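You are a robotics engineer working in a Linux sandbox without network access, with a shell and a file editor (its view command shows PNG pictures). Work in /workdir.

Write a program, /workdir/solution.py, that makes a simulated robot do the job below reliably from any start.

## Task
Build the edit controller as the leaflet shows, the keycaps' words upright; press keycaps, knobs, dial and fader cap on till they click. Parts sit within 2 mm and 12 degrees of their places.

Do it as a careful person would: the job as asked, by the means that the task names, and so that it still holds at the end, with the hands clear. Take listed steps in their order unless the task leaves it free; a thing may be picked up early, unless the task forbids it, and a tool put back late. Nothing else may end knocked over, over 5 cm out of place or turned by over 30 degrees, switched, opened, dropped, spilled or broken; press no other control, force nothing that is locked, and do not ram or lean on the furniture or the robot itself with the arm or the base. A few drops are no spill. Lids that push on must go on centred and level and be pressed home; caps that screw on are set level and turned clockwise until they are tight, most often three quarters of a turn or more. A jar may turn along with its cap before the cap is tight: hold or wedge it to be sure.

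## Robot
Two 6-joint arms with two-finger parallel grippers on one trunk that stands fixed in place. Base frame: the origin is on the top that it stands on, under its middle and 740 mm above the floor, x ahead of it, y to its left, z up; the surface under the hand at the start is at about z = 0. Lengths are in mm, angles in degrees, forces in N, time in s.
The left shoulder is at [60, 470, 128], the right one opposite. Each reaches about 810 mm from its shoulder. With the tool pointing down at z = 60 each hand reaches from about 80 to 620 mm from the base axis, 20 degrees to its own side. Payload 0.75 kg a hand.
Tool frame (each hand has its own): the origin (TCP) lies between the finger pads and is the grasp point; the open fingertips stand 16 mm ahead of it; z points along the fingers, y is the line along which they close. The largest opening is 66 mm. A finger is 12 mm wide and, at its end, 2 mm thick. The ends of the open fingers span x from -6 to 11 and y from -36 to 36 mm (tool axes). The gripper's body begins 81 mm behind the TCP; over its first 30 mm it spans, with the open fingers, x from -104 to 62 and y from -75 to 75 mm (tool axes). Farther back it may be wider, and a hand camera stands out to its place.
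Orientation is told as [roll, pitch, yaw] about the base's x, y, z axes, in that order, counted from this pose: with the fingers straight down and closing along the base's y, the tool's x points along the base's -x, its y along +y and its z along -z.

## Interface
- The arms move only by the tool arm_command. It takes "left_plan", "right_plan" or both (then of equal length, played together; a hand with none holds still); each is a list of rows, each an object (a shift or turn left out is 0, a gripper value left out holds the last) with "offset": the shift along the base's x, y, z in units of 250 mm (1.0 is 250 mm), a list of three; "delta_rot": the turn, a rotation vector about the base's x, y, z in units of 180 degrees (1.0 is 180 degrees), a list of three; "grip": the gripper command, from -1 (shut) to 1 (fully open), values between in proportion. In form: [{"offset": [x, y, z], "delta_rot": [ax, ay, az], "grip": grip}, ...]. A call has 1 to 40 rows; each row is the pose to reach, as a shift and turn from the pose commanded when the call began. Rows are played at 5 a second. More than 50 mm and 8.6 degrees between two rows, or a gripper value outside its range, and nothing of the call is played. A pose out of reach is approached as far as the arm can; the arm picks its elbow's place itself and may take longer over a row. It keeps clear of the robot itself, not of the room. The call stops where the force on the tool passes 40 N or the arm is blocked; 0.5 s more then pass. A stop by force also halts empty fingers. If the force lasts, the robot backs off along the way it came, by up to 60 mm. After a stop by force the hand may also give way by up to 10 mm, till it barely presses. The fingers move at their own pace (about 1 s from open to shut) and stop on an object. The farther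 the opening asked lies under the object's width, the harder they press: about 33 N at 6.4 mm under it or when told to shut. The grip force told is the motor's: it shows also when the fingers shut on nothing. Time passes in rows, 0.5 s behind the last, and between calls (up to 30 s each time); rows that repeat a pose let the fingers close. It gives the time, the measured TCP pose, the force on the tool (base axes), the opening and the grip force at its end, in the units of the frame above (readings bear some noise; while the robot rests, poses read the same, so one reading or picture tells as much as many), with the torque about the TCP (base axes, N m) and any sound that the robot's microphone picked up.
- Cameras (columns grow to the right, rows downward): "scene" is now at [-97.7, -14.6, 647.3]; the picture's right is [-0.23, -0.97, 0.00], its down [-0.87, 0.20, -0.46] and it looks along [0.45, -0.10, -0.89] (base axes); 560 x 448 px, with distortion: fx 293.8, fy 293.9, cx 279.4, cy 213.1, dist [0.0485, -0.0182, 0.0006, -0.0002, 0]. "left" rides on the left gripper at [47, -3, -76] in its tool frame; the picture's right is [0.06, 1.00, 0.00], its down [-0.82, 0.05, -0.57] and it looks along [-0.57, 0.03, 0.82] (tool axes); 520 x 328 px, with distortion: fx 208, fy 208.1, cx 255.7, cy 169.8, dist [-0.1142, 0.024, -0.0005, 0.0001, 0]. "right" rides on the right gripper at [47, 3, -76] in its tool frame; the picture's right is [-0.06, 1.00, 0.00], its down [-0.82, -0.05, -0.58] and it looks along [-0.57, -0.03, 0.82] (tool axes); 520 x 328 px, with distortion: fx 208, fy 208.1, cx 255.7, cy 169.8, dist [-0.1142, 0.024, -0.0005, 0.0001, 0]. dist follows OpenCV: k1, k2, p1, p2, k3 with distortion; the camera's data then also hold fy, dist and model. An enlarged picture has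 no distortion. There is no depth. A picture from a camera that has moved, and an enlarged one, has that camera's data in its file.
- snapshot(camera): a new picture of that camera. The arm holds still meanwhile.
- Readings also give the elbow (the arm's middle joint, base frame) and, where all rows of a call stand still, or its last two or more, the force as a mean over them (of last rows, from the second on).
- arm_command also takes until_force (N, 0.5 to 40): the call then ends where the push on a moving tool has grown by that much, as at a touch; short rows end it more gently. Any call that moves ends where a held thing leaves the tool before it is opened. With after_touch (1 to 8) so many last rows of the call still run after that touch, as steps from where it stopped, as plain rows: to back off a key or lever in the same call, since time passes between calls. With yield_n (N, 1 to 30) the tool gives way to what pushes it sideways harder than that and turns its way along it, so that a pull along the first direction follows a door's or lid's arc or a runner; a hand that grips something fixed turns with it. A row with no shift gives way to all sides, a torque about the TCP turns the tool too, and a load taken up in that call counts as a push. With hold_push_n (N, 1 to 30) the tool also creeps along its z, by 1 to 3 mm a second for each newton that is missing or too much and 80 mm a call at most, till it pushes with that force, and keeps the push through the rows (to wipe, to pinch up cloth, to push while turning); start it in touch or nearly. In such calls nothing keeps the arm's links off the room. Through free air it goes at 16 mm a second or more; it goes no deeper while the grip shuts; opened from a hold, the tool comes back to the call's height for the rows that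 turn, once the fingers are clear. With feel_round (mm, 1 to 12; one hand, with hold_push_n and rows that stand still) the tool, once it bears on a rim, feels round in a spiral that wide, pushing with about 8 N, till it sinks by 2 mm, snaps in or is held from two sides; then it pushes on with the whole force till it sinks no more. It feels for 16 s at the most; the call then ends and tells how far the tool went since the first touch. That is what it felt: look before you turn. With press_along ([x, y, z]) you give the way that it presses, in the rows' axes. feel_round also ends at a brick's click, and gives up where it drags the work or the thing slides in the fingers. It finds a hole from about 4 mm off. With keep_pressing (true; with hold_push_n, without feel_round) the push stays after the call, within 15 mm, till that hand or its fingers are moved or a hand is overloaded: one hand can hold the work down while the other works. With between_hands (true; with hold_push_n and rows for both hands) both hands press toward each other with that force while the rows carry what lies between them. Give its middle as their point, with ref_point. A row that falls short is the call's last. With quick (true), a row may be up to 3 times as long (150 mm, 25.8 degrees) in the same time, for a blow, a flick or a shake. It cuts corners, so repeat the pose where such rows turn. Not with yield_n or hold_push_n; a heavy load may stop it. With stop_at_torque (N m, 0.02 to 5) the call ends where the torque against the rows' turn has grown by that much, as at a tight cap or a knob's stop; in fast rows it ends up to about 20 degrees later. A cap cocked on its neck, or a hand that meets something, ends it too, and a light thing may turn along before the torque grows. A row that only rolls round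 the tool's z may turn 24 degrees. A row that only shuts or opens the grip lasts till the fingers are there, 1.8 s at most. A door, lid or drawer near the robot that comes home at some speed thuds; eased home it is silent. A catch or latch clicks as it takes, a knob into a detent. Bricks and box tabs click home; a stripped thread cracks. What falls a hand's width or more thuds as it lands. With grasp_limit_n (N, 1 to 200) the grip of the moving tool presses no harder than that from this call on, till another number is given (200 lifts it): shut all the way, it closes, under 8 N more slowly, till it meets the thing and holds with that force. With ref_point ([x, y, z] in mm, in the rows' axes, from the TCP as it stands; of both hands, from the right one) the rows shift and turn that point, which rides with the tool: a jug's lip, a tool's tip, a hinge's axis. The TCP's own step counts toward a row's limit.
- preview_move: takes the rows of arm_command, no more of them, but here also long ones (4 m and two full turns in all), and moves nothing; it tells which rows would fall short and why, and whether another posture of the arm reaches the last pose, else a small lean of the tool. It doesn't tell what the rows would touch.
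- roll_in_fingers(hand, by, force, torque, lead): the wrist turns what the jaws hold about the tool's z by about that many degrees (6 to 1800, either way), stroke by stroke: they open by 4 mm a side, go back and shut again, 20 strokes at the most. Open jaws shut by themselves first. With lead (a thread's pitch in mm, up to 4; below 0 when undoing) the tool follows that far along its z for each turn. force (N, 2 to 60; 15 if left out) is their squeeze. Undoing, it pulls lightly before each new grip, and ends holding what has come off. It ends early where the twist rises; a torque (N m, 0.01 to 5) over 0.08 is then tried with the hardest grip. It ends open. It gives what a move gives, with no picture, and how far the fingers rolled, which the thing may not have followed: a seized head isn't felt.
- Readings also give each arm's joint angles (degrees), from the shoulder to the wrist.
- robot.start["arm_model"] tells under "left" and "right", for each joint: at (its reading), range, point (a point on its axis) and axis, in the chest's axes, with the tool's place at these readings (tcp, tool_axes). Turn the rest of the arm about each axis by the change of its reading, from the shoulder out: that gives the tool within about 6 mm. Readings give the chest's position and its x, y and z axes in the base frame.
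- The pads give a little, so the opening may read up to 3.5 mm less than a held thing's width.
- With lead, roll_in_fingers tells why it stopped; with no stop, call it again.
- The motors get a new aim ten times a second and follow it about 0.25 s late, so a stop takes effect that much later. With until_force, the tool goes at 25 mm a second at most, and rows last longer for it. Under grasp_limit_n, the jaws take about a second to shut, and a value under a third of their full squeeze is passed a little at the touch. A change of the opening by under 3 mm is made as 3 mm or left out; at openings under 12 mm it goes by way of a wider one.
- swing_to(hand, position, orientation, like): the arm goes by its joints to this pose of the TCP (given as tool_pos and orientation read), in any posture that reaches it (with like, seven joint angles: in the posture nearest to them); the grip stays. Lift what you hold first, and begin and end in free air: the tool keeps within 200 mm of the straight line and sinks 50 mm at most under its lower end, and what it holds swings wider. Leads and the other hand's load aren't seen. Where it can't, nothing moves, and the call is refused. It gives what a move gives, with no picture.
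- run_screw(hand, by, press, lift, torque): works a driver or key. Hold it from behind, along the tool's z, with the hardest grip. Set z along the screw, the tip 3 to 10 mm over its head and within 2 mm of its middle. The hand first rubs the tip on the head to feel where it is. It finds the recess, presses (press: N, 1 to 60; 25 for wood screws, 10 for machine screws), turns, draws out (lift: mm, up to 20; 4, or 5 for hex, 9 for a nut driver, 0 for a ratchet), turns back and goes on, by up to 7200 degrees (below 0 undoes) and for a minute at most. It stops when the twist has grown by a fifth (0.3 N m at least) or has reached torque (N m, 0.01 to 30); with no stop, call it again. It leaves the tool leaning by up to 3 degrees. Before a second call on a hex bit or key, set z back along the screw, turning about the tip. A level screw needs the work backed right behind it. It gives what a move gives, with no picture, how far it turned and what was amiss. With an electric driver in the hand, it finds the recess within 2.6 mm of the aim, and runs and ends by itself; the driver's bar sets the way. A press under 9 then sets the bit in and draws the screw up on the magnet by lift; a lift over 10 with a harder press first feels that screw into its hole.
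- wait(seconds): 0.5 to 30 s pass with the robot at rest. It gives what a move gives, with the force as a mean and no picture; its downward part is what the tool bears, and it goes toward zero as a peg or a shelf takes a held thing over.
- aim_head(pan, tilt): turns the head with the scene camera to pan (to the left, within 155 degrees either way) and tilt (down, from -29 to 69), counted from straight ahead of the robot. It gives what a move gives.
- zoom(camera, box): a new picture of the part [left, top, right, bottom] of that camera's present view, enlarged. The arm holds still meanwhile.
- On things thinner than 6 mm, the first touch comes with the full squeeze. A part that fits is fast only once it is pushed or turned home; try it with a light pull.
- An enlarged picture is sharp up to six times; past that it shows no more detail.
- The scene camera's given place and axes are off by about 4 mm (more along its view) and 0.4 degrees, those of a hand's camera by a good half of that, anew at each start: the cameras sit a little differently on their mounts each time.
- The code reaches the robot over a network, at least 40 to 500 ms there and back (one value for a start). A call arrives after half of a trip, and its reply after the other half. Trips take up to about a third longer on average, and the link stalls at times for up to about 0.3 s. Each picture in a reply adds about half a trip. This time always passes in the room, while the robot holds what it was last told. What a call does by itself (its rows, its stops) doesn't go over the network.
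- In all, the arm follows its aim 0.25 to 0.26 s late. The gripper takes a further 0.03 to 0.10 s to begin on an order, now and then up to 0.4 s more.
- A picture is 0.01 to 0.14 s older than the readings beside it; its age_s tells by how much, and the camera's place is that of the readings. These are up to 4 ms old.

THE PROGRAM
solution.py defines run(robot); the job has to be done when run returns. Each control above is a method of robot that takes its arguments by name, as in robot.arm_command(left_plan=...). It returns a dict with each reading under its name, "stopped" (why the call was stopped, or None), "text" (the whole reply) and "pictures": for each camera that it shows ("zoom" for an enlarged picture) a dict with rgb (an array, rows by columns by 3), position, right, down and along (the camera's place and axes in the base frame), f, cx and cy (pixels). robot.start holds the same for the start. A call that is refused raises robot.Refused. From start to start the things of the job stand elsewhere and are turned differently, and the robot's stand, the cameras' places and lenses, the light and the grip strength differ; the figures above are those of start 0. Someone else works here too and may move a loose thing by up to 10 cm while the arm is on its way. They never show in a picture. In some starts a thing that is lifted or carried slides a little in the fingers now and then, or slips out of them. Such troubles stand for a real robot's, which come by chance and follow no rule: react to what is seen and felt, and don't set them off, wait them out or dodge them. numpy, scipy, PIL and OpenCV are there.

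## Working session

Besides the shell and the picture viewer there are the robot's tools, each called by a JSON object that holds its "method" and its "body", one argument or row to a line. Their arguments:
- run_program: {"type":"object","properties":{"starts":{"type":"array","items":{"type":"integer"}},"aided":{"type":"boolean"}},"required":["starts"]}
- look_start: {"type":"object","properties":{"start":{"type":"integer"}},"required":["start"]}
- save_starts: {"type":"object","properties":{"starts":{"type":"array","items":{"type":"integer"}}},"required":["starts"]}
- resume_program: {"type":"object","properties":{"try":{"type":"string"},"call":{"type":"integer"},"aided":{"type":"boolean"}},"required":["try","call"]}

Start 0 reads:
time: 0.0
left_tool_pos: [335.1, 110.2, 233.1]
left_orientation: [1.0, 0.7, -0.3]
left_contact_force: [-0.3, 0.8, 0.5]
left_torque: [0.04, 0.0, 0.01]
left_finger_gap: 66.1
left_grip_force: 0.0
left_joint angles: [52.6, 20.5, 0.0, 60.9, 0.0, 99.8, 52.2]
left_elbow: [158.0, 342.0, 387.8]
right_tool_pos: [334.9, -250.6, 275.6]
right_orientation: [-0.7, 0.9, 0.3]
right_contact_force: [-0.3, -0.3, 0.2]
right_torque: [-0.02, -0.01, 0.01]
right_finger_gap: 66.1
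right_grip_force: 0.0
right_joint angles: [38.6, 0.0, 0.0, 81.0, 0.0, 100.2, 38.3]
right_elbow: [106.9, -433.0, 428.0]
chest position: [0.0, -0.1, 128.1]
chest axes: [[1.0, 0.0004, 0.0], [-0.0004, 1.0, 0.0], [0.0, 0.0, 1.0]]
head pan, tilt: [-13.2, 62.8]
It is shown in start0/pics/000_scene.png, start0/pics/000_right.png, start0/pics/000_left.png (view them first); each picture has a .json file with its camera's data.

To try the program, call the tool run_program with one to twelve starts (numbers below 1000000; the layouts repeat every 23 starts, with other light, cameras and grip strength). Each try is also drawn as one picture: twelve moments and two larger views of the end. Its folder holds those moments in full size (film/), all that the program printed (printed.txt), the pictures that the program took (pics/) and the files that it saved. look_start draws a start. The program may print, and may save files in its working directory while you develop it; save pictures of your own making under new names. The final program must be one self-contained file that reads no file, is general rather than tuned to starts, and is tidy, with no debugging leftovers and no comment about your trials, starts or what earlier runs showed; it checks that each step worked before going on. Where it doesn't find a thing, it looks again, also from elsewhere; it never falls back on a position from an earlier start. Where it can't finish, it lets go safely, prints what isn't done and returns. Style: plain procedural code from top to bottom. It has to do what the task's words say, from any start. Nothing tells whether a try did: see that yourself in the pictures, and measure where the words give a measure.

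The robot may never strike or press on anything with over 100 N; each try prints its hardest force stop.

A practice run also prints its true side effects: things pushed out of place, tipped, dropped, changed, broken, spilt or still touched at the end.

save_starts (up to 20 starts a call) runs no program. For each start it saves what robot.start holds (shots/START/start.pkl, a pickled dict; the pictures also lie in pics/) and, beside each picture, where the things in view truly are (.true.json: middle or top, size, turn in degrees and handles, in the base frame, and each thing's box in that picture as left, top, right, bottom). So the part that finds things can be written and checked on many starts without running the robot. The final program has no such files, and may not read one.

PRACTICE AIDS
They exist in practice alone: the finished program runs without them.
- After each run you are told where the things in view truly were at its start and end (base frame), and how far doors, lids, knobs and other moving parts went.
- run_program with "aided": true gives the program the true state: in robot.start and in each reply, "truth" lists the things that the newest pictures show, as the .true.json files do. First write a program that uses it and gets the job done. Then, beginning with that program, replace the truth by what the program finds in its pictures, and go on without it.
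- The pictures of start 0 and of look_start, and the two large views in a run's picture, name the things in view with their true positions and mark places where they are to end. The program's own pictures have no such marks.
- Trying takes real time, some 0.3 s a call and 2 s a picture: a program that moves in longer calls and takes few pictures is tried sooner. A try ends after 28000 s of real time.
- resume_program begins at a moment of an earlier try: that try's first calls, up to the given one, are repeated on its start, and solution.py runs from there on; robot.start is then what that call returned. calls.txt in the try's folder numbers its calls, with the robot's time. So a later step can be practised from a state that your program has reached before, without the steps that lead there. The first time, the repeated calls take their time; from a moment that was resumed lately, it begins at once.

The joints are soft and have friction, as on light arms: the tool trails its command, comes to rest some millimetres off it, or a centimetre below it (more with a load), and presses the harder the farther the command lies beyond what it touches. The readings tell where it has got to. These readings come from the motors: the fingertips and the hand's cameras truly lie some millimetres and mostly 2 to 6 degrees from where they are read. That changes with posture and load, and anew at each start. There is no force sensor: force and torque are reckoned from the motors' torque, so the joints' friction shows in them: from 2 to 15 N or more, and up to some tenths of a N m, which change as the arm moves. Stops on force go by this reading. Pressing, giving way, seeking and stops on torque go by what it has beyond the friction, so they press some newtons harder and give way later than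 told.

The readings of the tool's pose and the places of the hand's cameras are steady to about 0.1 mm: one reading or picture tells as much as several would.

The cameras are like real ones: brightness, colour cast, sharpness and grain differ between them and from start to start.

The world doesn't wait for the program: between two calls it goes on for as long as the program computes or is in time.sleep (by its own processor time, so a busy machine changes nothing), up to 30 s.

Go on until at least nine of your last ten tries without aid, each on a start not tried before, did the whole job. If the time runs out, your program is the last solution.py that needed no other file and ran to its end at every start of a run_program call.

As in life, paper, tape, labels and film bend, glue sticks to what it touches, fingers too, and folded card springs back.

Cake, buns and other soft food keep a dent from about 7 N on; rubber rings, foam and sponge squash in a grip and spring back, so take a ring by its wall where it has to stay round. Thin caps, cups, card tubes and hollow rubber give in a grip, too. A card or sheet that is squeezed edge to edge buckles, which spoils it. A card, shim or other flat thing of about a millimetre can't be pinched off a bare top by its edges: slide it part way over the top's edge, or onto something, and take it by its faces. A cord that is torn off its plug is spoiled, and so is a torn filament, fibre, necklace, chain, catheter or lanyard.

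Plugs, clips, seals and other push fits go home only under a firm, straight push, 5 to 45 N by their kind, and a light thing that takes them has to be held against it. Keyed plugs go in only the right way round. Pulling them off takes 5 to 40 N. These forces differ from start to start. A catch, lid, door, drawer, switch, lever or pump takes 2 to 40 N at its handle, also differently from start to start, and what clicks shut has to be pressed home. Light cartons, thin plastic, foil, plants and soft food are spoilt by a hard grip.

```bash
cd /workdir; ls -laR . | head -50; cat start0/pics/*.json; nproc; free -g; python3 -c "import cv2, scipy, numpy; print(cv2.__version__, scipy.__version__, numpy.__version__)"; python3 --version; pip list 2>/dev/null
```

```text
.:
total 16
drwxr-xr-x  4 agent agent 4096 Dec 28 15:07 .
drwxr-xr-x 22 root  root  4096 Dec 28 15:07 ..
drwxr-xr-x  2 agent agent 4096 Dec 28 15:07 pics
drwxr-xr-x  3 agent agent 4096 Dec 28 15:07 start0

./pics:
total 8
drwxr-xr-x 2 agent agent 4096 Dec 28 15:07 .
drwxr-xr-x 4 agent agent 4096 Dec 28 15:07 ..

./start0:
total 12
drwxr-xr-x 3 agent agent 4096 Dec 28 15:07 .
drwxr-xr-x 4 agent agent 4096 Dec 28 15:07 ..
drwxr-xr-x 2 agent agent 4096 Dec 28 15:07 pics

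./start0/pics:
total 804
drwxr-xr-x 2 agent agent   4096 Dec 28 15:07 .
drwxr-xr-x 3 agent agent   4096 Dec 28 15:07 ..
-rw-r--r-- 1 agent agent    272 Jan  1  1970 000_left.json
-rw-r--r-- 1 agent agent 223735 Jan  1  1970 000_left.png
-rw-r--r-- 1 agent agent    276 Jan  1  1970 000_right.json
-rw-r--r-- 1 agent agent 226261 Jan  1  1970 000_right.png
-rw-r--r-- 1 agent agent    275 Jan  1  1970 000_scene.json
-rw-r--r-- 1 agent agent 344831 Jan  1  1970 000_scene.png
{"position": [288.6, 106.7, 308.7], "right": [-0.0536, 0.9984, 0.0181], "down": [0.8244, 0.034, 0.5651], "along": [0.5636, 0.0452, -0.8249], "f": 208.0, "cx": 255.7, "cy": 169.8, "fy": 208.1, "dist": [-0.1142, 0.024, -0.0005, 0.0001, 0], "model": "radial", "age_s": 0.116}{"position": [287.5, -247.0, 352.2], "right": [0.0555, 0.9984, -0.0134], "down": [0.8259, -0.0384, 0.5625], "along": [0.5611, -0.0422, -0.8266], "f": 208.0, "cx": 255.7, "cy": 169.8, "fy": 208.1, "dist": [-0.1142, 0.024, -0.0005, 0.0001, 0], "model": "radial", "age_s": 0.123}{"position": [-97.7, -14.6, 647.3], "right": [-0.2276, -0.9738, 0.0], "down": [-0.8658, 0.2024, -0.4576], "along": [0.4456, -0.1041, -0.8892], "f": 293.8, "cx": 279.4, "cy": 213.1, "fy": 293.9, "dist": [0.0485, -0.0182, 0.0006, -0.0002, 0], "model": "radial", "age_s": 0.104}2
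               total        used        free      shared  buff/cache   available
Mem:               3           0           3           0           0           3
Swap:              0           0           0
4.12.0 1.16.1 2.3.5
Python 3.13.15
```

View /workdir/start0/pics/000_scene.png

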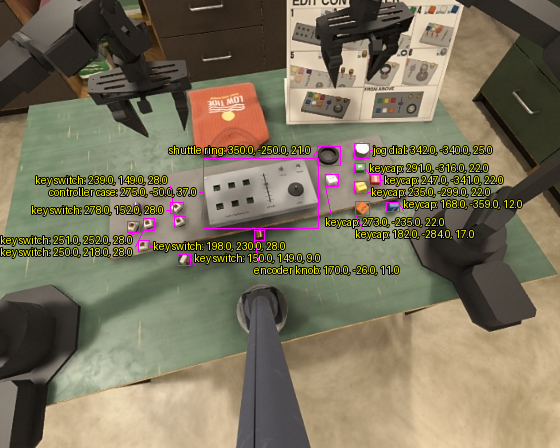

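View /workdir/start0/pics/000_right.png

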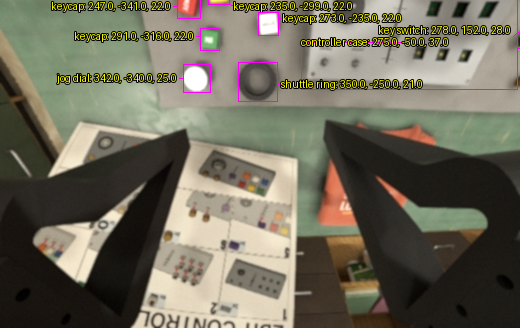

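View /workdir/start0/pics/000_left.png

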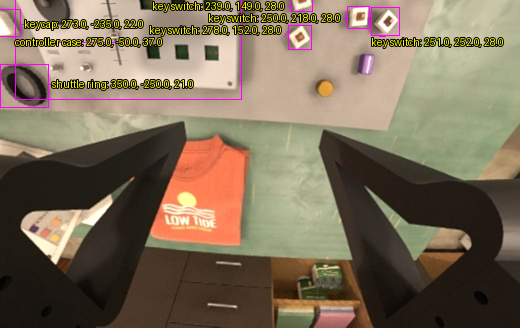

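{"method": "save_starts", "body": {
  "starts": [0,1,2,3,4,5,6,7,8,9,10,11]
}}

```text
shots/0: start.pkl, pics/000_scene.true.json, pics/000_right.true.json, pics/000_left.true.json
shots/1: start.pkl, pics/000_scene.true.json, pics/000_right.true.json, pics/000_left.true.json
shots/2: start.pkl, pics/000_scene.true.json, pics/000_right.true.json, pics/000_left.true.json
shots/3: start.pkl, pics/000_scene.true.json, pics/000_right.true.json, pics/000_left.true.json
shots/4: start.pkl, pics/000_scene.true.json, pics/000_right.true.json, pics/000_left.true.json
shots/5: start.pkl, pics/000_scene.true.json, pics/000_right.true.json, pics/000_left.true.json
shots/6: start.pkl, pics/000_scene.true.json, pics/000_right.true.json, pics/000_left.true.json
shots/7: start.pkl, pics/000_scene.true.json, pics/000_right.true.json, pics/000_left.true.json
shots/8: start.pkl, pics/000_scene.true.json, pics/000_right.true.json, pics/000_left.true.json
shots/9: start.pkl, pics/000_scene.true.json, pics/000_right.true.json, pics/000_left.true.json
shots/10: start.pkl, pics/000_scene.true.json, pics/000_right.true.json, pics/000_left.true.json
shots/11: start.pkl, pics/000_scene.true.json, pics/000_right.true.json, pics/000_left.true.json
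```

```bash
cd /workdir; ls -R . | head -60
```

```text
.:
pics
shots
start0

./pics:

./shots:
0
1
10
11
2
3
4
5
6
7
8
9

./shots/0:
pics
start.pkl

./shots/0/pics:
000_left.json
000_left.png
000_left.true.json
000_right.json
000_right.png
000_right.true.json
000_scene.json
000_scene.png
000_scene.true.json

./shots/1:
pics
start.pkl

./shots/1/pics:
000_left.json
000_left.png
000_left.true.json
000_right.json
000_right.png
000_right.true.json
000_scene.json
000_scene.png
000_scene.true.json

./shots/10:
pics
start.pkl

./shots/10/pics:
000_left.json
000_left.png
000_left.true.json
000_right.json
```

{"method": "save_starts", "body": {
  "starts": [12,13,14,15,16,17,18,19,20,21,22]
}}

```text
shots/12: start.pkl, pics/000_scene.true.json, pics/000_right.true.json, pics/000_left.true.json
shots/13: start.pkl, pics/000_scene.true.json, pics/000_right.true.json, pics/000_left.true.json
shots/14: start.pkl, pics/000_scene.true.json, pics/000_right.true.json, pics/000_left.true.json
shots/15: start.pkl, pics/000_scene.true.json, pics/000_right.true.json, pics/000_left.true.json
shots/16: start.pkl, pics/000_scene.true.json, pics/000_right.true.json, pics/000_left.true.json
shots/17: start.pkl, pics/000_scene.true.json, pics/000_right.true.json, pics/000_left.true.json
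shots/18: start.pkl, pics/000_scene.true.json, pics/000_right.true.json, pics/000_left.true.json
shots/19: start.pkl, pics/000_scene.true.json, pics/000_right.true.json, pics/000_left.true.json
shots/20: start.pkl, pics/000_scene.true.json, pics/000_right.true.json, pics/000_left.true.json
shots/21: start.pkl, pics/000_scene.true.json, pics/000_right.true.json, pics/000_left.true.json
shots/22: start.pkl, pics/000_scene.true.json, pics/000_right.true.json, pics/000_left.true.json
```

```bash
cd /workdir; cat shots/0/pics/000_scene.true.json; echo; python3 -c "
import pickle,pprint
d=pickle.load(open('shots/0/start.pkl','rb'))
for k,v in d.items():
    if k=='pictures':
        for c,p in v.items(): print(c,{a:(b if a!='rgb' else b.shape) for a,b in p.items()})
    else: print(k, repr(v))
"
```

```text
{"time_s": 0.0, "things": [{"name": "controller case", "centre": [275.0, -50.0, 37.0], "size": [260.0, 136.0, 43.0], "yaw": -90.0, "tilt": 0, "foot_top_z": [15.0, 58.0], "box": [203, 158, 318, 228]}, {"name": "key switch", "centre": [150.0, 149.0, 9.0], "size": [18.0, 18.0, 26.0], "yaw": 146.0, "tilt": 90, "foot_top_z": [0.0, 18.0], "box": [177, 254, 190, 265]}, {"name": "key switch", "centre": [251.0, 252.0, 28.0], "size": [18.0, 18.0, 26.0], "yaw": -30.0, "tilt": 0, "foot_top_z": [15.0, 41.0], "box": [127, 221, 139, 232]}, {"name": "key switch", "centre": [198.0, 230.0, 28.0], "size": [18.0, 18.0, 26.0], "yaw": 87.0, "tilt": 0, "foot_top_z": [15.0, 41.0], "box": [138, 240, 149, 251]}, {"name": "key switch", "centre": [278.0, 152.0, 28.0], "size": [18.0, 18.0, 26.0], "yaw": 41.0, "tilt": 0, "foot_top_z": [15.0, 41.0], "box": [170, 202, 183, 213]}, {"name": "key switch", "centre": [250.0, 218.0, 28.0], "size": [18.0, 18.0, 26.0], "yaw": -79.0, "tilt": 0, "foot_top_z": [15.0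, 41.0], "box": [143, 218, 154, 230]}, {"name": "key switch", "centre": [239.0, 149.0, 28.0], "size": [18.0, 18.0, 26.0], "yaw": -160.0, "tilt": 0, "foot_top_z": [15.0, 41.0], "box": [174, 216, 185, 227]}, {"name": "shuttle ring", "centre": [350.0, -250.0, 21.0], "size": [58.0, 58.0, 12.0], "yaw": -90.0, "tilt": 0, "foot_top_z": [15.0, 27.0], "box": [317, 146, 340, 165]}, {"name": "keycap", "centre": [291.0, -316.0, 22.0], "size": [24.0, 24.0, 14.0], "yaw": -100.0, "tilt": 0, "foot_top_z": [15.0, 29.0], "box": [354, 163, 365, 173]}, {"name": "keycap", "centre": [235.0, -299.0, 22.0], "size": [24.0, 24.0, 14.0], "yaw": 94.0, "tilt": 0, "foot_top_z": [15.0, 29.0], "box": [354, 181, 367, 193]}, {"name": "keycap", "centre": [247.0, -341.0, 22.0], "size": [24.0, 24.0, 14.0], "yaw": -18.0, "tilt": 0, "foot_top_z": [15.0, 29.0], "box": [369, 174, 380, 185]}, {"name": "keycap", "centre": [168.0, -359.0, 12.0], "size": [24.0, 24.0, 14.0], "yaw": -14.0, "tilt": 90, "foot_top_z": [0.0, 24.0], "box": [386, 202, 399, 211]}, {"name": "keycap", "centre": [273.0, -235.0, 22.0], "size": [24.0, 24.0, 14.0], "yaw": -82.0, "tilt": 0, "foot_top_z": [15.0, 29.0], "box": [325, 174, 338, 186]}, {"name": "keycap", "centre": [182.0, -284.0, 17.0], "size": [24.0, 24.0, 14.0], "yaw": 122.0, "tilt": 43, "foot_top_z": [0.0, 33.0], "box": [355, 201, 369, 215]}, {"name": "jog dial", "centre": [342.0, -340.0, 25.0], "size": [36.0, 36.0, 20.0], "yaw": -90.0, "tilt": 0, "foot_top_z": [15.0, 35.0], "box": [354, 143, 369, 158]}, {"name": "encoder knob", "centre": [170.0, -26.0, 11.0], "size": [21.0, 21.0, 17.0], "yaw": -92.0, "tilt": 90, "foot_top_z": [-3.0, 24.0], "box": [254, 230, 264, 240]}]}
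stopped None
text 'time: 0.0\nleft_tool_pos: [335.1, 110.2, 233.1]\nleft_orientation: [1.0, 0.7, -0.3]\nleft_contact_force: [-0.3, 0.8, 0.5]\nleft_torque: [0.04, 0.0, 0.01]\nleft_finger_gap: 66.1\nleft_grip_force: 0.0\nleft_joint angles: [52.6, 20.5, 0.0, 60.9, 0.0, 99.8, 52.2]\nleft_elbow: [158.0, 342.0, 387.8]\nright_tool_pos: [334.9, -250.6, 275.6]\nright_orientation: [-0.7, 0.9, 0.3]\nright_contact_force: [-0.3, -0.3, 0.2]\nright_torque: [-0.02, -0.01, 0.01]\nright_finger_gap: 66.1\nright_grip_force: 0.0\nright_joint angles: [38.6, 0.0, 0.0, 81.0, 0.0, 100.2, 38.3]\nright_elbow: [106.9, -433.0, 428.0]\nchest position: [0.0, -0.1, 128.1]\nchest axes: [[1.0, 0.0004, 0.0], [-0.0004, 1.0, 0.0], [0.0, 0.0, 1.0]]\nhead pan, tilt: [-13.2, 62.8]'
time 0.0
left_tool_pos [335.1, 110.2, 233.1]
left_orientation [1.0, 0.7, -0.3]
left_contact_force [-0.3, 0.8, 0.5]
left_torque [0.04, 0.0, 0.01]
left_finger_gap 66.1
left_grip_force 0.0
left_joint angles [52.6, 20.5, 0.0, 60.9, 0.0, 99.8, 52.2]
left_elbow [158.0, 342.0, 387.8]
right_tool_pos [334.9, -250.6, 275.6]
right_orientation [-0.7, 0.9, 0.3]
right_contact_force [-0.3, -0.3, 0.2]
right_torque [-0.02, -0.01, 0.01]
right_finger_gap 66.1
right_grip_force 0.0
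right_joint angles [38.6, 0.0, 0.0, 81.0, 0.0, 100.2, 38.3]
right_elbow [106.9, -433.0, 428.0]
chest position [0.0, -0.1, 128.1]
chest axes [[1.0, 0.0004, 0.0], [-0.0004, 1.0, 0.0], [0.0, 0.0, 1.0]]
head pan, tilt [-13.2, 62.8]
scene {'position': array([-97.7, -14.6, 647.3]), 'right': array([-0.2276, -0.9738,  0.    ]), 'down': array([-0.8658,  0.2024, -0.4576]), 'along': array([ 0.4456, -0.1041, -0.8892]), 'f': 293.8, 'cx': 279.4, 'cy': 213.1, 'fy': 293.9, 'dist': array([ 0.0485, -0.0182,  0.0006, -0.0002,  0.    ]), 'model': 'radial', 'age_s': 0.104, 'rgb': (448, 560, 3)}
right {'position': array([ 287.5, -247. ,  352.2]), 'right': array([ 0.0555,  0.9984, -0.0134]), 'down': array([ 0.8259, -0.0384,  0.5625]), 'along': array([ 0.5611, -0.0422, -0.8266]), 'f': 208.0, 'cx': 255.7, 'cy': 169.8, 'fy': 208.1, 'dist': array([-1.142e-01,  2.400e-02, -5.000e-04,  1.000e-04,  0.000e+00]), 'model': 'radial', 'age_s': 0.123, 'rgb': (328, 520, 3)}
left {'position': array([288.6, 106.7, 308.7]), 'right': array([-0.0536,  0.9984,  0.0181]), 'down': array([0.8244, 0.034 , 0.5651]), 'along': array([ 0.5636,  0.0452, -0.8249]), 'f': 208.0, 'cx': 255.7, 'cy': 169.8, 'fy': 208.1, 'dist': array([-1.142e-01,  2.400e-02, -5.000e-04,  1.000e-04,  0.000e+00]), 'model': 'radial', 'age_s': 0.116, 'rgb': (328, 520, 3)}
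arm_model {'left': {'at': [52.58, 20.52, 0.0, 60.93, 0.02, 99.82, 52.18], 'range': [[-175.0, 175.0], [-104.0, 70.0], [0.0, 0.0], [2.0, 178.0], [-175.0, 175.0], [-105.0, 126.0], [-175.0, 175.0]], 'point': [[60.0, 470.0, -48.0], [60.0, 470.0, 0.0], [60.0, 470.0, 0.0], [157.8, 342.2, 260.1], [278.0, 185.1, 289.8], [338.1, 106.5, 304.7], [336.6, 108.4, 200.0]], 'axis': [[0.0, 0.0, -1.0], [0.7942, 0.6076, 0.0], [0.0, 0.0, 0.0], [0.7942, 0.6076, 0.0], [-0.6009, 0.7854, -0.1486], [0.7943, 0.6076, -0.0004], [0.0137, -0.0174, 0.9998]], 'slides': [False, False, False, False, False, False, False], 'tcp': [335.4, 110.0, 105.0], 'tool_axes': [[-0.9999, 0.0061, 0.0131], [0.0064, 0.9998, 0.0173], [-0.013, 0.0174, -0.9998]]}, 'right': {'at': [38.61, -0.04, 0.0, 80.98, 0.03, 100.24, 38.33], 'range': [[-175.0, 175.0], [-104.0, 70.0], [0.0, 0.0], [2.0, 178.0], [-175.0, 175.0], [-105.0, 126.0], [-175.0, 175.0]], 'point': [[60.0, -470.0, -48.0], [60.0, -470.0, 0.0], [60.0, -470.0, 0.0], [106.4, -433.0, 300.1], [260.7, -309.7, 331.6], [337.9, -248.1, 347.3], [336.1, -249.4, 242.6]], 'axis': [[0.0, 0.0, 1.0], [-0.624, 0.7814, 0.0], [0.0, 0.0, 0.0], [-0.624, 0.7814, 0.0], [0.7716, 0.6163, 0.1575], [-0.6241, 0.7813, 0.0005], [-0.0164, -0.0124, -0.9998]], 'slides': [False, False, False, False, False, False, False], 'tcp': [334.7, -250.6, 147.6], 'tool_axes': [[-0.9999, -0.0041, 0.0156], [-0.0043, 0.9999, -0.0124], [-0.0156, -0.0124, -0.9998]]}}
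```

```bash
cd /workdir; cat > show_truth.py <<'E'
import json,sys,pickle
for s in map(int,sys.argv[1:]):
    seen={}
    for c in ('scene','left','right'):
        for t in json.load(open(f'shots/{s}/pics/000_{c}.true.json'))['things']:
            seen[(t['name'],tuple(t['centre']))]=t
    d=pickle.load(open(f'shots/{s}/start.pkl','rb'))
    print('== start',s,d['left_tool_pos'],d['right_tool_pos'],d['head pan, tilt'],d['pictures']['scene']['position'])
    for k in sorted(seen):
        t=seen[k]; print('  ',t['name'],[int(x) for x in t['centre']],[int(x) for x in t['size']],int(t['yaw']),t['tilt'],t['foot_top_z'],{a:b for a,b in t.items() if a not in('name','centre','size','yaw','tilt','foot_top_z','box')} or '')
E
python3 show_truth.py 0 1 2 3
```

```text
== start 0 [335.1, 110.2, 233.1] [334.9, -250.6, 275.6] [-13.2, 62.8] [-97.7 -14.6 647.3]
   controller case [275, -50, 37] [260, 136, 43] -90 0 [15.0, 58.0] 
   encoder knob [170, -26, 11] [21, 21, 17] -92 90 [-3.0, 24.0] 
   jog dial [342, -340, 25] [36, 36, 20] -90 0 [15.0, 35.0] 
   key switch [150, 149, 9] [18, 18, 26] 146 90 [0.0, 18.0] 
   key switch [198, 230, 28] [18, 18, 26] 87 0 [15.0, 41.0] 
   key switch [239, 149, 28] [18, 18, 26] -160 0 [15.0, 41.0] 
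   key switch [250, 218, 28] [18, 18, 26] -79 0 [15.0, 41.0] 
   key switch [251, 252, 28] [18, 18, 26] -30 0 [15.0, 41.0] 
   key switch [278, 152, 28] [18, 18, 26] 41 0 [15.0, 41.0] 
   keycap [168, -359, 12] [24, 24, 14] -14 90 [0.0, 24.0] 
   keycap [182, -284, 17] [24, 24, 14] 122 43 [0.0, 33.0] 
   keycap [235, -299, 22] [24, 24, 14] 94 0 [15.0, 29.0] 
   keycap [247, -341, 22] [24, 24, 14] -18 0 [15.0, 29.0] 
   keycap [273, -235, 22] [24, 24, 14] -82 0 [15.0, 29.0] 
   keycap [291, -316, 22] [24, 24, 14] -100 0 [15.0, 29.0] 
   shuttle ring [350, -250, 21] [58, 58, 12] -90 0 [15.0, 27.0] 
== start 1 [348.8, 48.2, 231.5] [304.7, -177.6, 255.1] [1.2, 58.7] [-91.3   1.4 652. ]
   controller case [275, -50, 37] [260, 136, 43] -90 0 [15.0, 58.0] 
   encoder knob [313, 126, 24] [21, 21, 17] 133 0 [15.0, 32.0] 
   jog dial [342, -340, 25] [36, 36, 20] -90 0 [15.0, 35.0] 
   key switch [216, 168, 28] [18, 18, 26] 133 0 [15.0, 41.0] 
   key switch [219, 115, 28] [18, 18, 26] 30 0 [15.0, 41.0] 
   key switch [236, 251, 28] [18, 18, 26] -57 0 [15.0, 41.0] 
   key switch [264, 116, 28] [18, 18, 26] -30 0 [15.0, 41.0] 
   key switch [295, 185, 28] [18, 18, 26] 9 0 [15.0, 41.0] 
   key switch [302, 261, 28] [18, 18, 26] -3 0 [15.0, 41.0] 
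   keycap [171, -210, 12] [24, 24, 14] -5 90 [0.0, 24.0] 
   keycap [194, -294, 22] [24, 24, 14] -9 0 [15.0, 29.0] 
   keycap [215, -355, 22] [24, 24, 14] -104 0 [15.0, 29.0] 
   keycap [273, -355, 22] [24, 24, 14] -85 0 [15.0, 29.0] 
   keycap [273, -295, 22] [24, 24, 14] -99 0 [15.0, 29.0] 
   keycap [273, -251, 22] [24, 24, 14] -176 0 [15.0, 29.0] 
   shuttle ring [350, -250, 21] [58, 58, 12] -90 0 [15.0, 27.0] 
== start 2 [348.2, 58.2, 231.7] [417.8, -334.8, 234.1] [-2.9, 60.3] [-93.3  -3.4 650.1]
   controller case [275, -50, 37] [260, 136, 43] -90 0 [15.0, 58.0] 
   encoder knob [335, 135, 24] [21, 21, 17] -90 0 [15.0, 32.0] 
   jog dial [342, -340, 25] [36, 36, 20] -90 0 [15.0, 35.0] 
   key switch [167, 86, 9] [18, 18, 26] -8 90 [0.0, 18.0] 
   key switch [228, 120, 28] [18, 18, 26] -21 0 [15.0, 41.0] 
   key switch [266, 241, 28] [18, 18, 26] -178 0 [15.0, 41.0] 
   key switch [273, 135, 28] [18, 18, 26] -75 0 [15.0, 41.0] 
   key switch [287, 173, 28] [18, 18, 26] -47 0 [15.0, 41.0] 
   key switch [300, 208, 28] [18, 18, 26] 1 0 [15.0, 41.0] 
   keycap [173, -357, 12] [24, 24, 14] 37 90 [0.0, 24.0] 
   keycap [191, -222, 22] [24, 24, 14] -114 0 [15.0, 29.0] 
   keycap [229, -277, 22] [24, 24, 14] -121 0 [15.0, 29.0] 
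   keycap [273, -355, 22] [24, 24, 14] -85 0 [15.0, 29.0] 
   keycap [273, -235, 22] [24, 24, 14] -82 0 [15.0, 29.0] 
   keycap [278, -314, 22] [24, 24, 14] -87 0 [15.0, 29.0] 
   shuttle ring [350, -250, 21] [58, 58, 12] -90 0 [15.0, 27.0] 
== start 3 [348.3, 55.2, 233.4] [291.9, -200.0, 293.9] [-7.0, 64.3] [-98.3  -7.6 645.7]
   controller case [232, -69, 37] [260, 136, 43] 97 0 [15.0, 58.0] 
   encoder knob [329, 114, 24] [21, 21, 17] 178 0 [15.0, 32.0] 
   jog dial [342, -340, 25] [36, 36, 20] -90 0 [15.0, 35.0] 
   key switch [148, 126, 9] [18, 18, 26] 78 90 [0.0, 18.0] 
   key switch [191, 208, 28] [18, 18, 26] -73 0 [15.0, 41.0] 
   key switch [264, 148, 28] [18, 18, 26] 140 0 [15.0, 41.0] 
   key switch [265, 240, 28] [18, 18, 26] 152 0 [15.0, 41.0] 
   key switch [290, 109, 28] [18, 18, 26] 0 0 [15.0, 41.0] 
   key switch [344, 212, 28] [18, 18, 26] 80 0 [15.0, 41.0] 
   keycap [170, -270, 12] [24, 24, 14] -152 90 [0.0, 24.0] 
   keycap [198, -308, 22] [24, 24, 14] -159 0 [15.0, 29.0] 
   keycap [215, -355, 22] [24, 24, 14] -104 0 [15.0, 29.0] 
   keycap [259, -359, 22] [24, 24, 14] 106 0 [15.0, 29.0] 
   keycap [273, -295, 22] [24, 24, 14] -99 0 [15.0, 29.0] 
   keycap [273, -235, 22] [24, 24, 14] -82 0 [15.0, 29.0] 
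   shuttle ring [350, -250, 21] [58, 58, 12] -90 0 [15.0, 27.0] 
```

```bash
cd /workdir; python3 -c "
import pickle,cv2,numpy as np
ims=[pickle.load(open(f'shots/{s}/start.pkl','rb'))['pictures']['scene']['rgb'][:340] for s in range(12)]
m=np.vstack([np.hstack(ims[i:i+3]) for i in range(0,12,3)])
cv2.imwrite('m.png',m[...,::-1])
"
```

```text
(no output)
```

View /workdir/m.png

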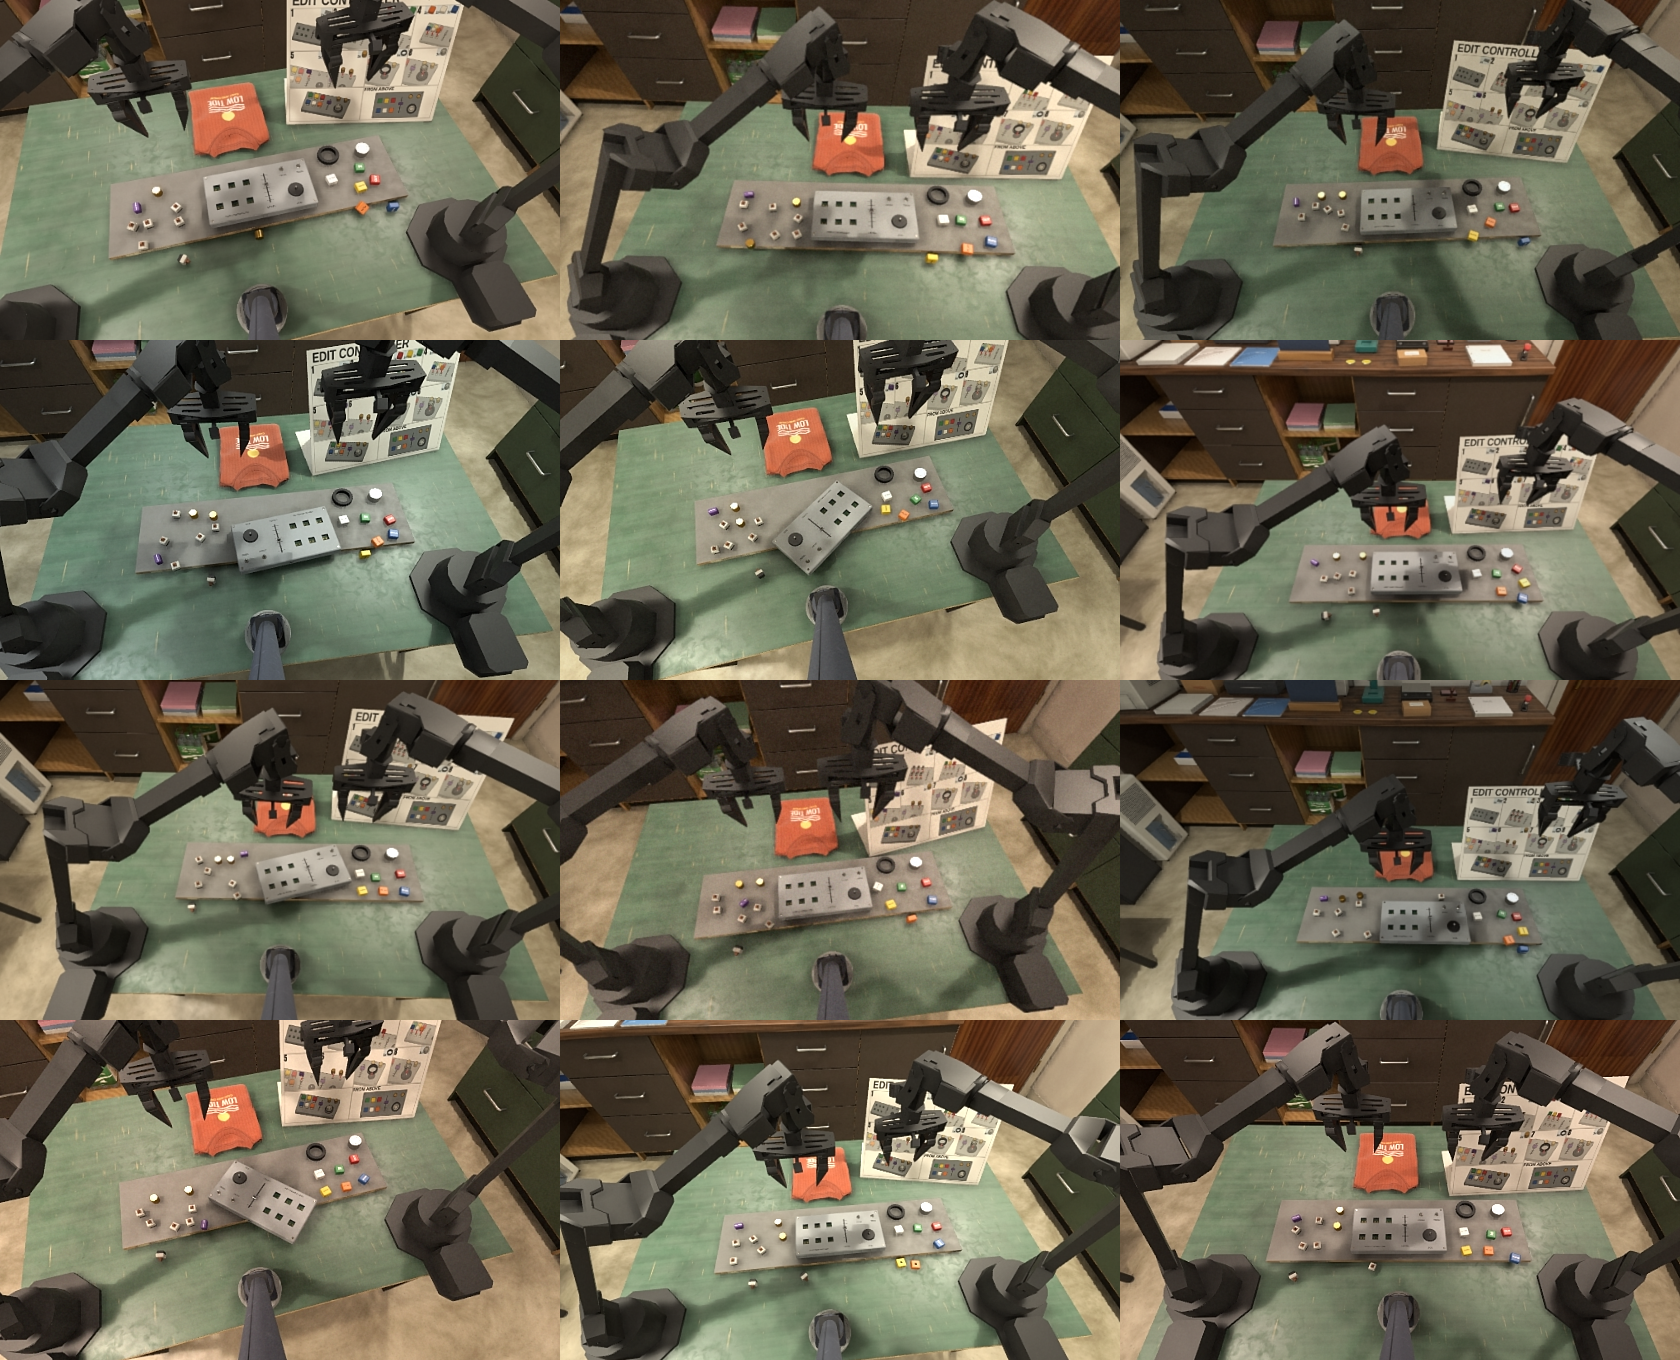

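```bash
cd /workdir; python3 show_truth.py $(seq 4 22) | grep -v -E "(switch|keycap|knob).* 0 \[15.0" | cut -c1-110
```

```text
== start 4 [337.1, 104.5, 233.6] [285.4, -208.9, 294.4] [-13.4, 68.2] [-104.5  -13.1  641.5]
   controller case [219, -38, 37] [260, 136, 43] 126 0 [15.0, 58.0] 
   jog dial [320, -350, 25] [36, 36, 20] -171 0 [15.0, 35.0] 
   key switch [131, 154, 9] [18, 18, 26] 21 90 [0.0, 18.0] 
   shuttle ring [350, -250, 21] [58, 58, 12] -90 0 [15.0, 27.0] 
== start 5 [287.0, 22.7, 231.7] [371.2, -298.4, 234.8] [-0.2, 55.4] [-8.77e+01 -3.00e-01  6.56e+02]
   controller case [275, -50, 37] [260, 136, 43] -90 0 [15.0, 58.0] 
   jog dial [342, -340, 25] [36, 36, 20] -90 0 [15.0, 35.0] 
   key switch [150, 199, 9] [18, 18, 26] -167 90 [0.0, 18.0] 
   key switch [159, 62, 9] [18, 18, 26] 15 90 [0.0, 18.0] 
   shuttle ring [350, -250, 21] [58, 58, 12] -90 0 [15.0, 27.0] 
== start 6 [285.9, 31.2, 233.0] [305.8, -176.4, 235.0] [1.2, 64.1] [-97.6   1.3 645.9]
   controller case [269, -62, 37] [260, 136, 43] -74 0 [15.0, 58.0] 
   jog dial [342, -340, 25] [36, 36, 20] -90 0 [15.0, 35.0] 
   key switch [161, 256, 9] [18, 18, 26] -81 90 [0.0, 18.0] 
   shuttle ring [350, -250, 21] [58, 58, 12] -90 0 [15.0, 27.0] 
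== start 7 [330.2, 125.6, 232.9] [274.0, -89.3, 281.3] [-7.1, 63.1] [-96.9  -7.9 647. ]
   controller case [225, 0, 37] [260, 136, 43] -90 0 [15.0, 58.0] 
   jog dial [292, -290, 25] [36, 36, 20] -90 0 [15.0, 35.0] 
   key switch [92, 243, 9] [18, 18, 26] -111 90 [0.0, 18.0] 
   keycap [119, -235, 12] [24, 24, 14] -83 90 [0.0, 24.0] 
   shuttle ring [300, -200, 21] [58, 58, 12] -90 0 [15.0, 27.0] 
== start 8 [287.3, 21.0, 232.6] [355.5, -366.7, 291.4] [0.8, 54.5] [-86.6   1.  657.3]
   controller case [249, -67, 37] [260, 136, 43] -90 0 [15.0, 58.0] 
   jog dial [338, -356, 25] [36, 36, 20] 26 0 [15.0, 35.0] 
   keycap [171, -348, 12] [24, 24, 14] 86 90 [0.0, 24.0] 
   shuttle ring [350, -250, 21] [58, 58, 12] -90 0 [15.0, 27.0] 
== start 9 [347.6, 61.0, 232.7] [383.7, -269.1, 235.0] [-14.5, 68.8] [-105.5  -14.1  641. ]
   controller case [228, -61, 37] [260, 136, 43] 46 0 [15.0, 58.0] 
   jog dial [350, -369, 25] [36, 36, 20] 111 0 [15.0, 35.0] 
   key switch [149, 222, 9] [18, 18, 26] -101 90 [0.0, 18.0] 
   shuttle ring [350, -250, 21] [58, 58, 12] -90 0 [15.0, 27.0] 
== start 10 [285.9, 37.9, 257.8] [356.7, -216.2, 234.0] [-6.0, 58.9] [-91.8  -7.2 651.8]
   controller case [275, -50, 37] [260, 136, 43] -90 0 [15.0, 58.0] 
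   jog dial [342, -340, 25] [36, 36, 20] -90 0 [15.0, 35.0] 
   key switch [148, 202, 9] [18, 18, 26] -93 90 [0.0, 18.0] 
   key switch [153, 60, 9] [18, 18, 26] 126 90 [0.0, 18.0] 
   keycap [159, -261, 7] [24, 24, 14] -9 180 [0.0, 14.0] 
   keycap [169, -221, 7] [24, 24, 14] -85 180 [0.0, 14.0] 
   shuttle ring [342, -243, 21] [58, 58, 12] 28 0 [15.0, 27.0] 
== start 11 [341.4, 90.7, 232.2] [313.5, -162.3, 233.7] [0.1, 62.8] [-9.600e+01  1.000e-01  6.474e+02]
   controller case [225, 0, 37] [260, 136, 43] -90 0 [15.0, 58.0] 
   jog dial [292, -290, 25] [36, 36, 20] -90 0 [15.0, 35.0] 
   key switch [97, 278, 9] [18, 18, 26] 29 90 [0.0, 18.0] 
   key switch [123, 71, 13] [18, 18, 26] 70 0 [0.0, 26.0] 
   shuttle ring [300, -200, 21] [58, 58, 12] -90 0 [15.0, 27.0] 
== start 12 [350.9, 40.4, 231.9] [298.4, -190.1, 299.2] [-3.8, 62.0] [-95.2  -4.3 648.2]
   controller case [275, -50, 37] [260, 136, 43] -90 0 [15.0, 58.0] 
   jog dial [342, -340, 25] [36, 36, 20] -90 0 [15.0, 35.0] 
   key switch [155, 174, 9] [18, 18, 26] 179 90 [0.0, 18.0] 
   key switch [158, -46, 9] [18, 18, 26] -102 90 [0.0, 18.0] 
   shuttle ring [334, -260, 21] [58, 58, 12] 179 0 [15.0, 27.0] 
== start 13 [348.4, 55.7, 232.0] [298.4, -189.7, 272.1] [-5.8, 52.6] [-85.1  -7.6 659.8]
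   controller case [275, -50, 37] [260, 136, 43] -90 0 [15.0, 58.0] 
   jog dial [344, -368, 25] [36, 36, 20] 10 0 [15.0, 35.0] 
   key switch [163, 108, 9] [18, 18, 26] 41 90 [0.0, 18.0] 
   shuttle ring [350, -250, 21] [58, 58, 12] -90 0 [15.0, 27.0] 
== start 14 [286.9, 23.9, 232.5] [339.1, -326.2, 288.9] [0.1, 61.4] [-9.440e+01  2.000e-01  6.488e+02]
   controller case [179, -58, 32] [260, 136, 43] -93 9 [-2.0, 65.0] 
   jog dial [342, -340, 25] [36, 36, 20] -90 0 [15.0, 35.0] 
   key switch [150, 133, 9] [18, 18, 26] 93 90 [0.0, 18.0] 
   shuttle ring [350, -250, 21] [58, 58, 12] -90 0 [15.0, 27.0] 
== start 15 [343.2, 79.4, 233.0] [323.9, -264.6, 286.3] [-12.6, 65.2] [-100.4  -13.3  644.7]
   controller case [219, -65, 35] [260, 136, 43] -150 2 [8.0, 61.0] 
   jog dial [342, -340, 25] [36, 36, 20] -90 0 [15.0, 35.0] 
   key switch [121, 89, 9] [18, 18, 26] -153 90 [0.0, 18.0] 
   key switch [147, 186, 9] [18, 18, 26] -60 90 [0.0, 18.0] 
   keycap [174, -376, 12] [24, 24, 14] -73 90 [0.0, 24.0] 
   shuttle ring [350, -250, 21] [58, 58, 12] -90 0 [15.0, 27.0] 
== start 16 [286.2, 41.8, 277.4] [290.5, -202.4, 303.7] [-12.0, 60.5] [-94.8 -13.8 649.9]
   controller case [275, -50, 37] [260, 136, 43] -90 0 [15.0, 58.0] 
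   encoder knob [169, 176, 10] [21, 21, 17] 90 90 [-2.0, 23.0] 
   jog dial [331, -358, 25] [36, 36, 20] 100 0 [15.0, 35.0] 
   shuttle ring [350, -250, 21] [58, 58, 12] -90 0 [15.0, 27.0] 
== start 17 [341.8, 87.7, 233.8] [406.2, -290.2, 235.0] [-10.0, 61.2] [-95.1 -11.5 649.1]
   controller case [244, -32, 37] [260, 136, 43] 147 0 [15.0, 58.0] 
   jog dial [349, -312, 25] [36, 36, 20] 87 0 [15.0, 35.0] 
   key switch [156, 196, 9] [18, 18, 26] 79 90 [0.0, 18.0] 
   shuttle ring [350, -250, 21] [58, 58, 12] -90 0 [15.0, 27.0] 
== start 18 [344.6, 74.1, 233.4] [307.9, -172.0, 234.8] [-11.4, 64.7] [-99.7 -12.1 645.2]
   controller case [200, -57, 34] [260, 136, 43] -132 5 [1.0, 68.0] 
   jog dial [345, -366, 25] [36, 36, 20] 135 0 [15.0, 35.0] 
   key switch [166, 120, 9] [18, 18, 26] -112 90 [0.0, 18.0] 
   keycap [169, -353, 12] [24, 24, 14] -100 90 [0.0, 24.0] 
   shuttle ring [350, -250, 21] [58, 58, 12] -90 0 [15.0, 27.0] 
== start 19 [347.7, 58.4, 233.2] [291.8, -200.3, 301.7] [2.0, 56.5] [-88.8   2.4 654.8]
   controller case [237, -41, 37] [260, 136, 43] 137 0 [15.0, 58.0] 
   jog dial [342, -340, 25] [36, 36, 20] -90 0 [15.0, 35.0] 
   key switch [153, 197, 9] [18, 18, 26] 69 90 [0.0, 18.0] 
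   shuttle ring [350, -250, 21] [58, 58, 12] -90 0 [15.0, 27.0] 
== start 20 [286.3, 32.7, 255.7] [323.3, -265.0, 235.4] [-10.1, 58.8] [-92.5 -12.  651.9]
   controller case [228, -56, 37] [260, 136, 43] 138 0 [15.0, 58.0] 
   jog dial [346, -361, 25] [36, 36, 20] 174 0 [15.0, 35.0] 
   key switch [141, 147, 9] [18, 18, 26] -116 90 [0.0, 18.0] 
   shuttle ring [350, -250, 21] [58, 58, 12] -90 0 [15.0, 27.0] 
== start 21 [316.4, 156.8, 234.8] [324.1, -138.4, 233.8] [-5.5, 68.1] [-103.1   -5.5  641.6]
   controller case [266, 19, 35] [260, 136, 43] -179 1 [11.0, 59.0] 
   jog dial [338, -358, 25] [36, 36, 20] -14 0 [15.0, 35.0] 
   key switch [175, 239, 13] [18, 18, 26] 163 0 [0.0, 26.0] 
   keycap [165, -157, 12] [24, 24, 14] -78 90 [0.0, 24.0] 
   keycap [172, -221, 12] [24, 24, 14] -2 90 [0.0, 24.0] 
   shuttle ring [350, -250, 21] [58, 58, 12] -90 0 [15.0, 27.0] 
== start 22 [335.5, 107.7, 232.4] [296.8, -192.7, 260.5] [-10.3, 64.1] [-98.7 -11.2 645.8]
   controller case [275, -50, 37] [260, 136, 43] -90 0 [15.0, 58.0] 
   jog dial [342, -340, 25] [36, 36, 20] -90 0 [15.0, 35.0] 
   key switch [151, 150, 9] [18, 18, 26] 113 90 [0.0, 18.0] 
   key switch [170, -93, 9] [18, 18, 26] 47 90 [0.0, 18.0] 
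   keycap [162, -294, 7] [24, 24, 14] 10 180 [0.0, 14.0] 
   keycap [171, -201, 12] [24, 24, 14] -19 90 [0.0, 24.0] 
   shuttle ring [350, -250, 21] [58, 58, 12] -90 0 [15.0, 27.0] 
```

```bash
cd /workdir; cat > solution.py <<'E'
import numpy as np
def run(robot):
    s=robot.start
    print(s.get('truth'))
    def go(dl,dr,n):
        return robot.arm_command(left_plan=[{'offset':list(np.array(dl)*(i+1)/n/250)} for i in range(n)],right_plan=[{'offset':list(np.array(dr)*(i+1)/n/250)} for i in range(n)])
    r=go(np.array([330,430,250])-s['left_tool_pos'],np.array([300,-520,280])-s['right_tool_pos'],12)
    print(r['text'], list(r['pictures']))
    r=robot.aim_head(pan=-25,tilt=40)
    print(r['text'], list(r['pictures']))
    r=robot.snapshot(camera='scene')
    p=r['pictures']['scene']
    def px(p,X):
        d=np.array(X)-p['position']
        return p['cx']+p['f']*(d@p['right'])/(d@p['along']),p['cy']+p['f']*(d@p['down'])/(d@p['along'])
    def zoom(X,w):
        u,v=px(p,X)
        r=robot.zoom(camera='scene',box=[int(u-w/2),int(v-w*.4),int(u+w/2),int(v+w*.4)])
        print(r['text'],{k:(v if k!='rgb' else v.shape) for k,v in r['pictures']['zoom'].items()})
        return r
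    zoom([540,-330,110],200)
    zoom([540,-250,150],93)
    zoom([540,-400,150],93)
    zoom([520,-250,60],93)
    zoom([500,-400,60],93)
    r=robot.aim_head(pan=-3,tilt=60)
    r=robot.snapshot(camera='scene')
    p=r['pictures']['scene']
    for y in (200,20,-120,-300):
        r=zoom([255,y,20],100)
        print(r.get('truth'))
E
```

```text
(no output)
```

{"method": "run_program", "body": {
  "starts": [0],
  "aided": true
}}

```text
start 0: the program ran to its end; ended at 8 s after 14 calls; force stops 0; side effects: none; picture: runs/003_start0/film.png
truly, at the start (base frame, mm): controller case middle [275.0, -50.0, 37.0], turned -90.0 degrees; key switch middle [150.0, 149.0, 9.0], turned 146.0 degrees; key switch middle [251.0, 252.0, 28.0], turned -30.0 degrees; key switch middle [198.0, 230.0, 28.0], turned 87.0 degrees; key switch middle [278.0, 152.0, 28.0], turned 41.0 degrees; key switch middle [250.0, 218.0, 28.0], turned -79.0 degrees; key switch middle [239.0, 149.0, 28.0], turned -160.0 degrees; shuttle ring middle [350.0, -250.0, 21.0], turned -90.0 degrees; keycap middle [291.0, -316.0, 22.0], turned -100.0 degrees; keycap middle [235.0, -299.0, 22.0], turned 94.0 degrees; keycap middle [247.0, -341.0, 22.0], turned -18.0 degrees; keycap middle [168.0, -359.0, 12.0], turned -14.0 degrees; keycap middle [273.0, -235.0, 22.0], turned -82.0 degrees; keycap middle [182.0, -284.0, 17.0], turned 122.0 degrees; jog dial middle [342.0, -340.0, 25.0], turned -90.0 degrees; encoder knob middle [170.0, -26.0, 11.0], turned -92.0 degrees
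truly, at the end (base frame, mm): controller case middle [275.0, -50.0, 37.0], turned -90.0 degrees; key switch middle [150.0, 149.0, 9.0], turned 146.0 degrees; key switch middle [251.0, 252.0, 28.0], turned -30.0 degrees; key switch middle [198.0, 230.0, 28.0], turned 87.0 degrees; key switch middle [278.0, 152.0, 28.0], turned 41.0 degrees; key switch middle [250.0, 218.0, 28.0], turned -79.0 degrees; key switch middle [239.0, 149.0, 28.0], turned -160.0 degrees; shuttle ring middle [350.0, -250.0, 21.0], turned -90.0 degrees; keycap middle [291.0, -316.0, 22.0], turned -100.0 degrees; keycap middle [235.0, -299.0, 22.0], turned 94.0 degrees; keycap middle [247.0, -341.0, 22.0], turned -18.0 degrees; keycap middle [168.0, -359.0, 12.0], turned -14.0 degrees; keycap middle [273.0, -235.0, 22.0], turned -82.0 degrees; keycap middle [182.0, -284.0, 17.0], turned 122.0 degrees; jog dial middle [342.0, -340.0, 25.0], turned -90.0 degrees; encoder knob middle [170.0, -26.0, 11.0], turned -92.0 degrees
-3.0, 24.0]}]
5.59 times; it has an f, cx and cy of its own {'position': array([-92.8,  -3.5, 650.5]), 'right': array([-0.0521, -0.9986,  0.    ]), 'down': array([-0.8642,  0.0451, -0.5012]), 'along': array([ 0.5005, -0.0261, -0.8654]), 'f': 1642.0, 'cx': -337.6, 'cy': 223.3, 'age_s': 0.116, 'rgb': (445, 560, 3)}
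[{'name': 'controller case', 'centre': [275.0, -50.0, 37.0], 'size': [260.0, 136.0, 43.0], 'yaw': -90.0, 'tilt': 0, 'foot_top_z': [15.0, 58.0]}, {'name': 'key switch', 'centre': [150.0, 149.0, 9.0], 'size': [18.0, 18.0, 26.0], 'yaw': 146.0, 'tilt': 90, 'foot_top_z': [0.0, 18.0]}, {'name': 'key switch', 'centre': [251.0, 252.0, 28.0], 'size': [18.0, 18.0, 26.0], 'yaw': -30.0, 'tilt': 0, 'foot_top_z': [15.0, 41.0]}, {'name': 'key switch', 'centre': [198.0, 230.0, 28.0], 'size': [18.0, 18.0, 26.0], 'yaw': 87.0, 'tilt': 0, 'foot_top_z': [15.0, 41.0]}, {'name': 'key switch', 'centre': [278.0, 152.0, 28.0], 'size': [18.0, 18.0, 26.0], 'yaw': 41.0, 'tilt': 0, 'foot_top_z': [15.0, 41.0]}, {'name': 'key switch', 'centre': [250.0, 218.0, 28.0], 'size': [18.0, 18.0, 26.0], 'yaw': -79.0, 'tilt': 0, 'foot_top_z': [15.0, 41.0]}, {'name': 'key switch', 'centre': [239.0, 149.0, 28.0], 'size': [18.0, 18.0, 26.0], 'yaw': -160.0, 'tilt': 0, 'foot_top_z': [15.0, 41.0]}, {'name': 'shuttle ring', 'centre': [350.0, -250.0, 21.0], 'size': [58.0, 58.0, 12.0], 'yaw': -90.0, 'tilt': 0, 'foot_top_z': [15.0, 27.0]}, {'name': 'keycap', 'centre': [291.0, -316.0, 22.0], 'size': [24.0, 24.0, 14.0], 'yaw': -100.0, 'tilt': 0, 'foot_top_z': [15.0, 29.0]}, {'name': 'keycap', 'centre': [235.0, -299.0, 22.0], 'size': [24.0, 24.0, 14.0], 'yaw': 94.0, 'tilt': 0, 'foot_top_z': [15.0, 29.0]}, {'name': 'keycap', 'centre': [247.0, -341.0, 22.0], 'size': [24.0, 24.0, 14.0], 'yaw': -18.0, 'tilt': 0, 'foot_top_z': [15.0, 29.0]}, {'name': 'keycap', 'centre': [168.0, -359.0, 12.0], 'size': [24.0, 24.0, 14.0], 'yaw': -14.0, 'tilt': 90, 'foot_top_z': [0.0, 24.0]}, {'name': 'keycap', 'centre': [273.0, -235.0, 22.0], 'size': [24.0, 24.0, 14.0], 'yaw': -82.0, 'tilt': 0, 'foot_top_z': [15.0, 29.0]}, {'name': 'keycap', 'centre':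 [182.0, -284.0, 17.0], 'size': [24.0, 24.0, 14.0], 'yaw': 122.0, 'tilt': 43, 'foot_top_z': [0.0, 33.0]}, {'name': 'jog dial', 'centre': [342.0, -340.0, 25.0], 'size': [36.0, 36.0, 20.0], 'yaw': -90.0, 'tilt': 0, 'foot_top_z': [15.0, 35.0]}, {'name': 'encoder knob', 'centre': [170.0, -26.0, 11.0], 'size': [21.0, 21.0, 17.0], 'yaw': -92.0, 'tilt': 90, 'foot_top_z': [-3.0, 24.0]}]
```

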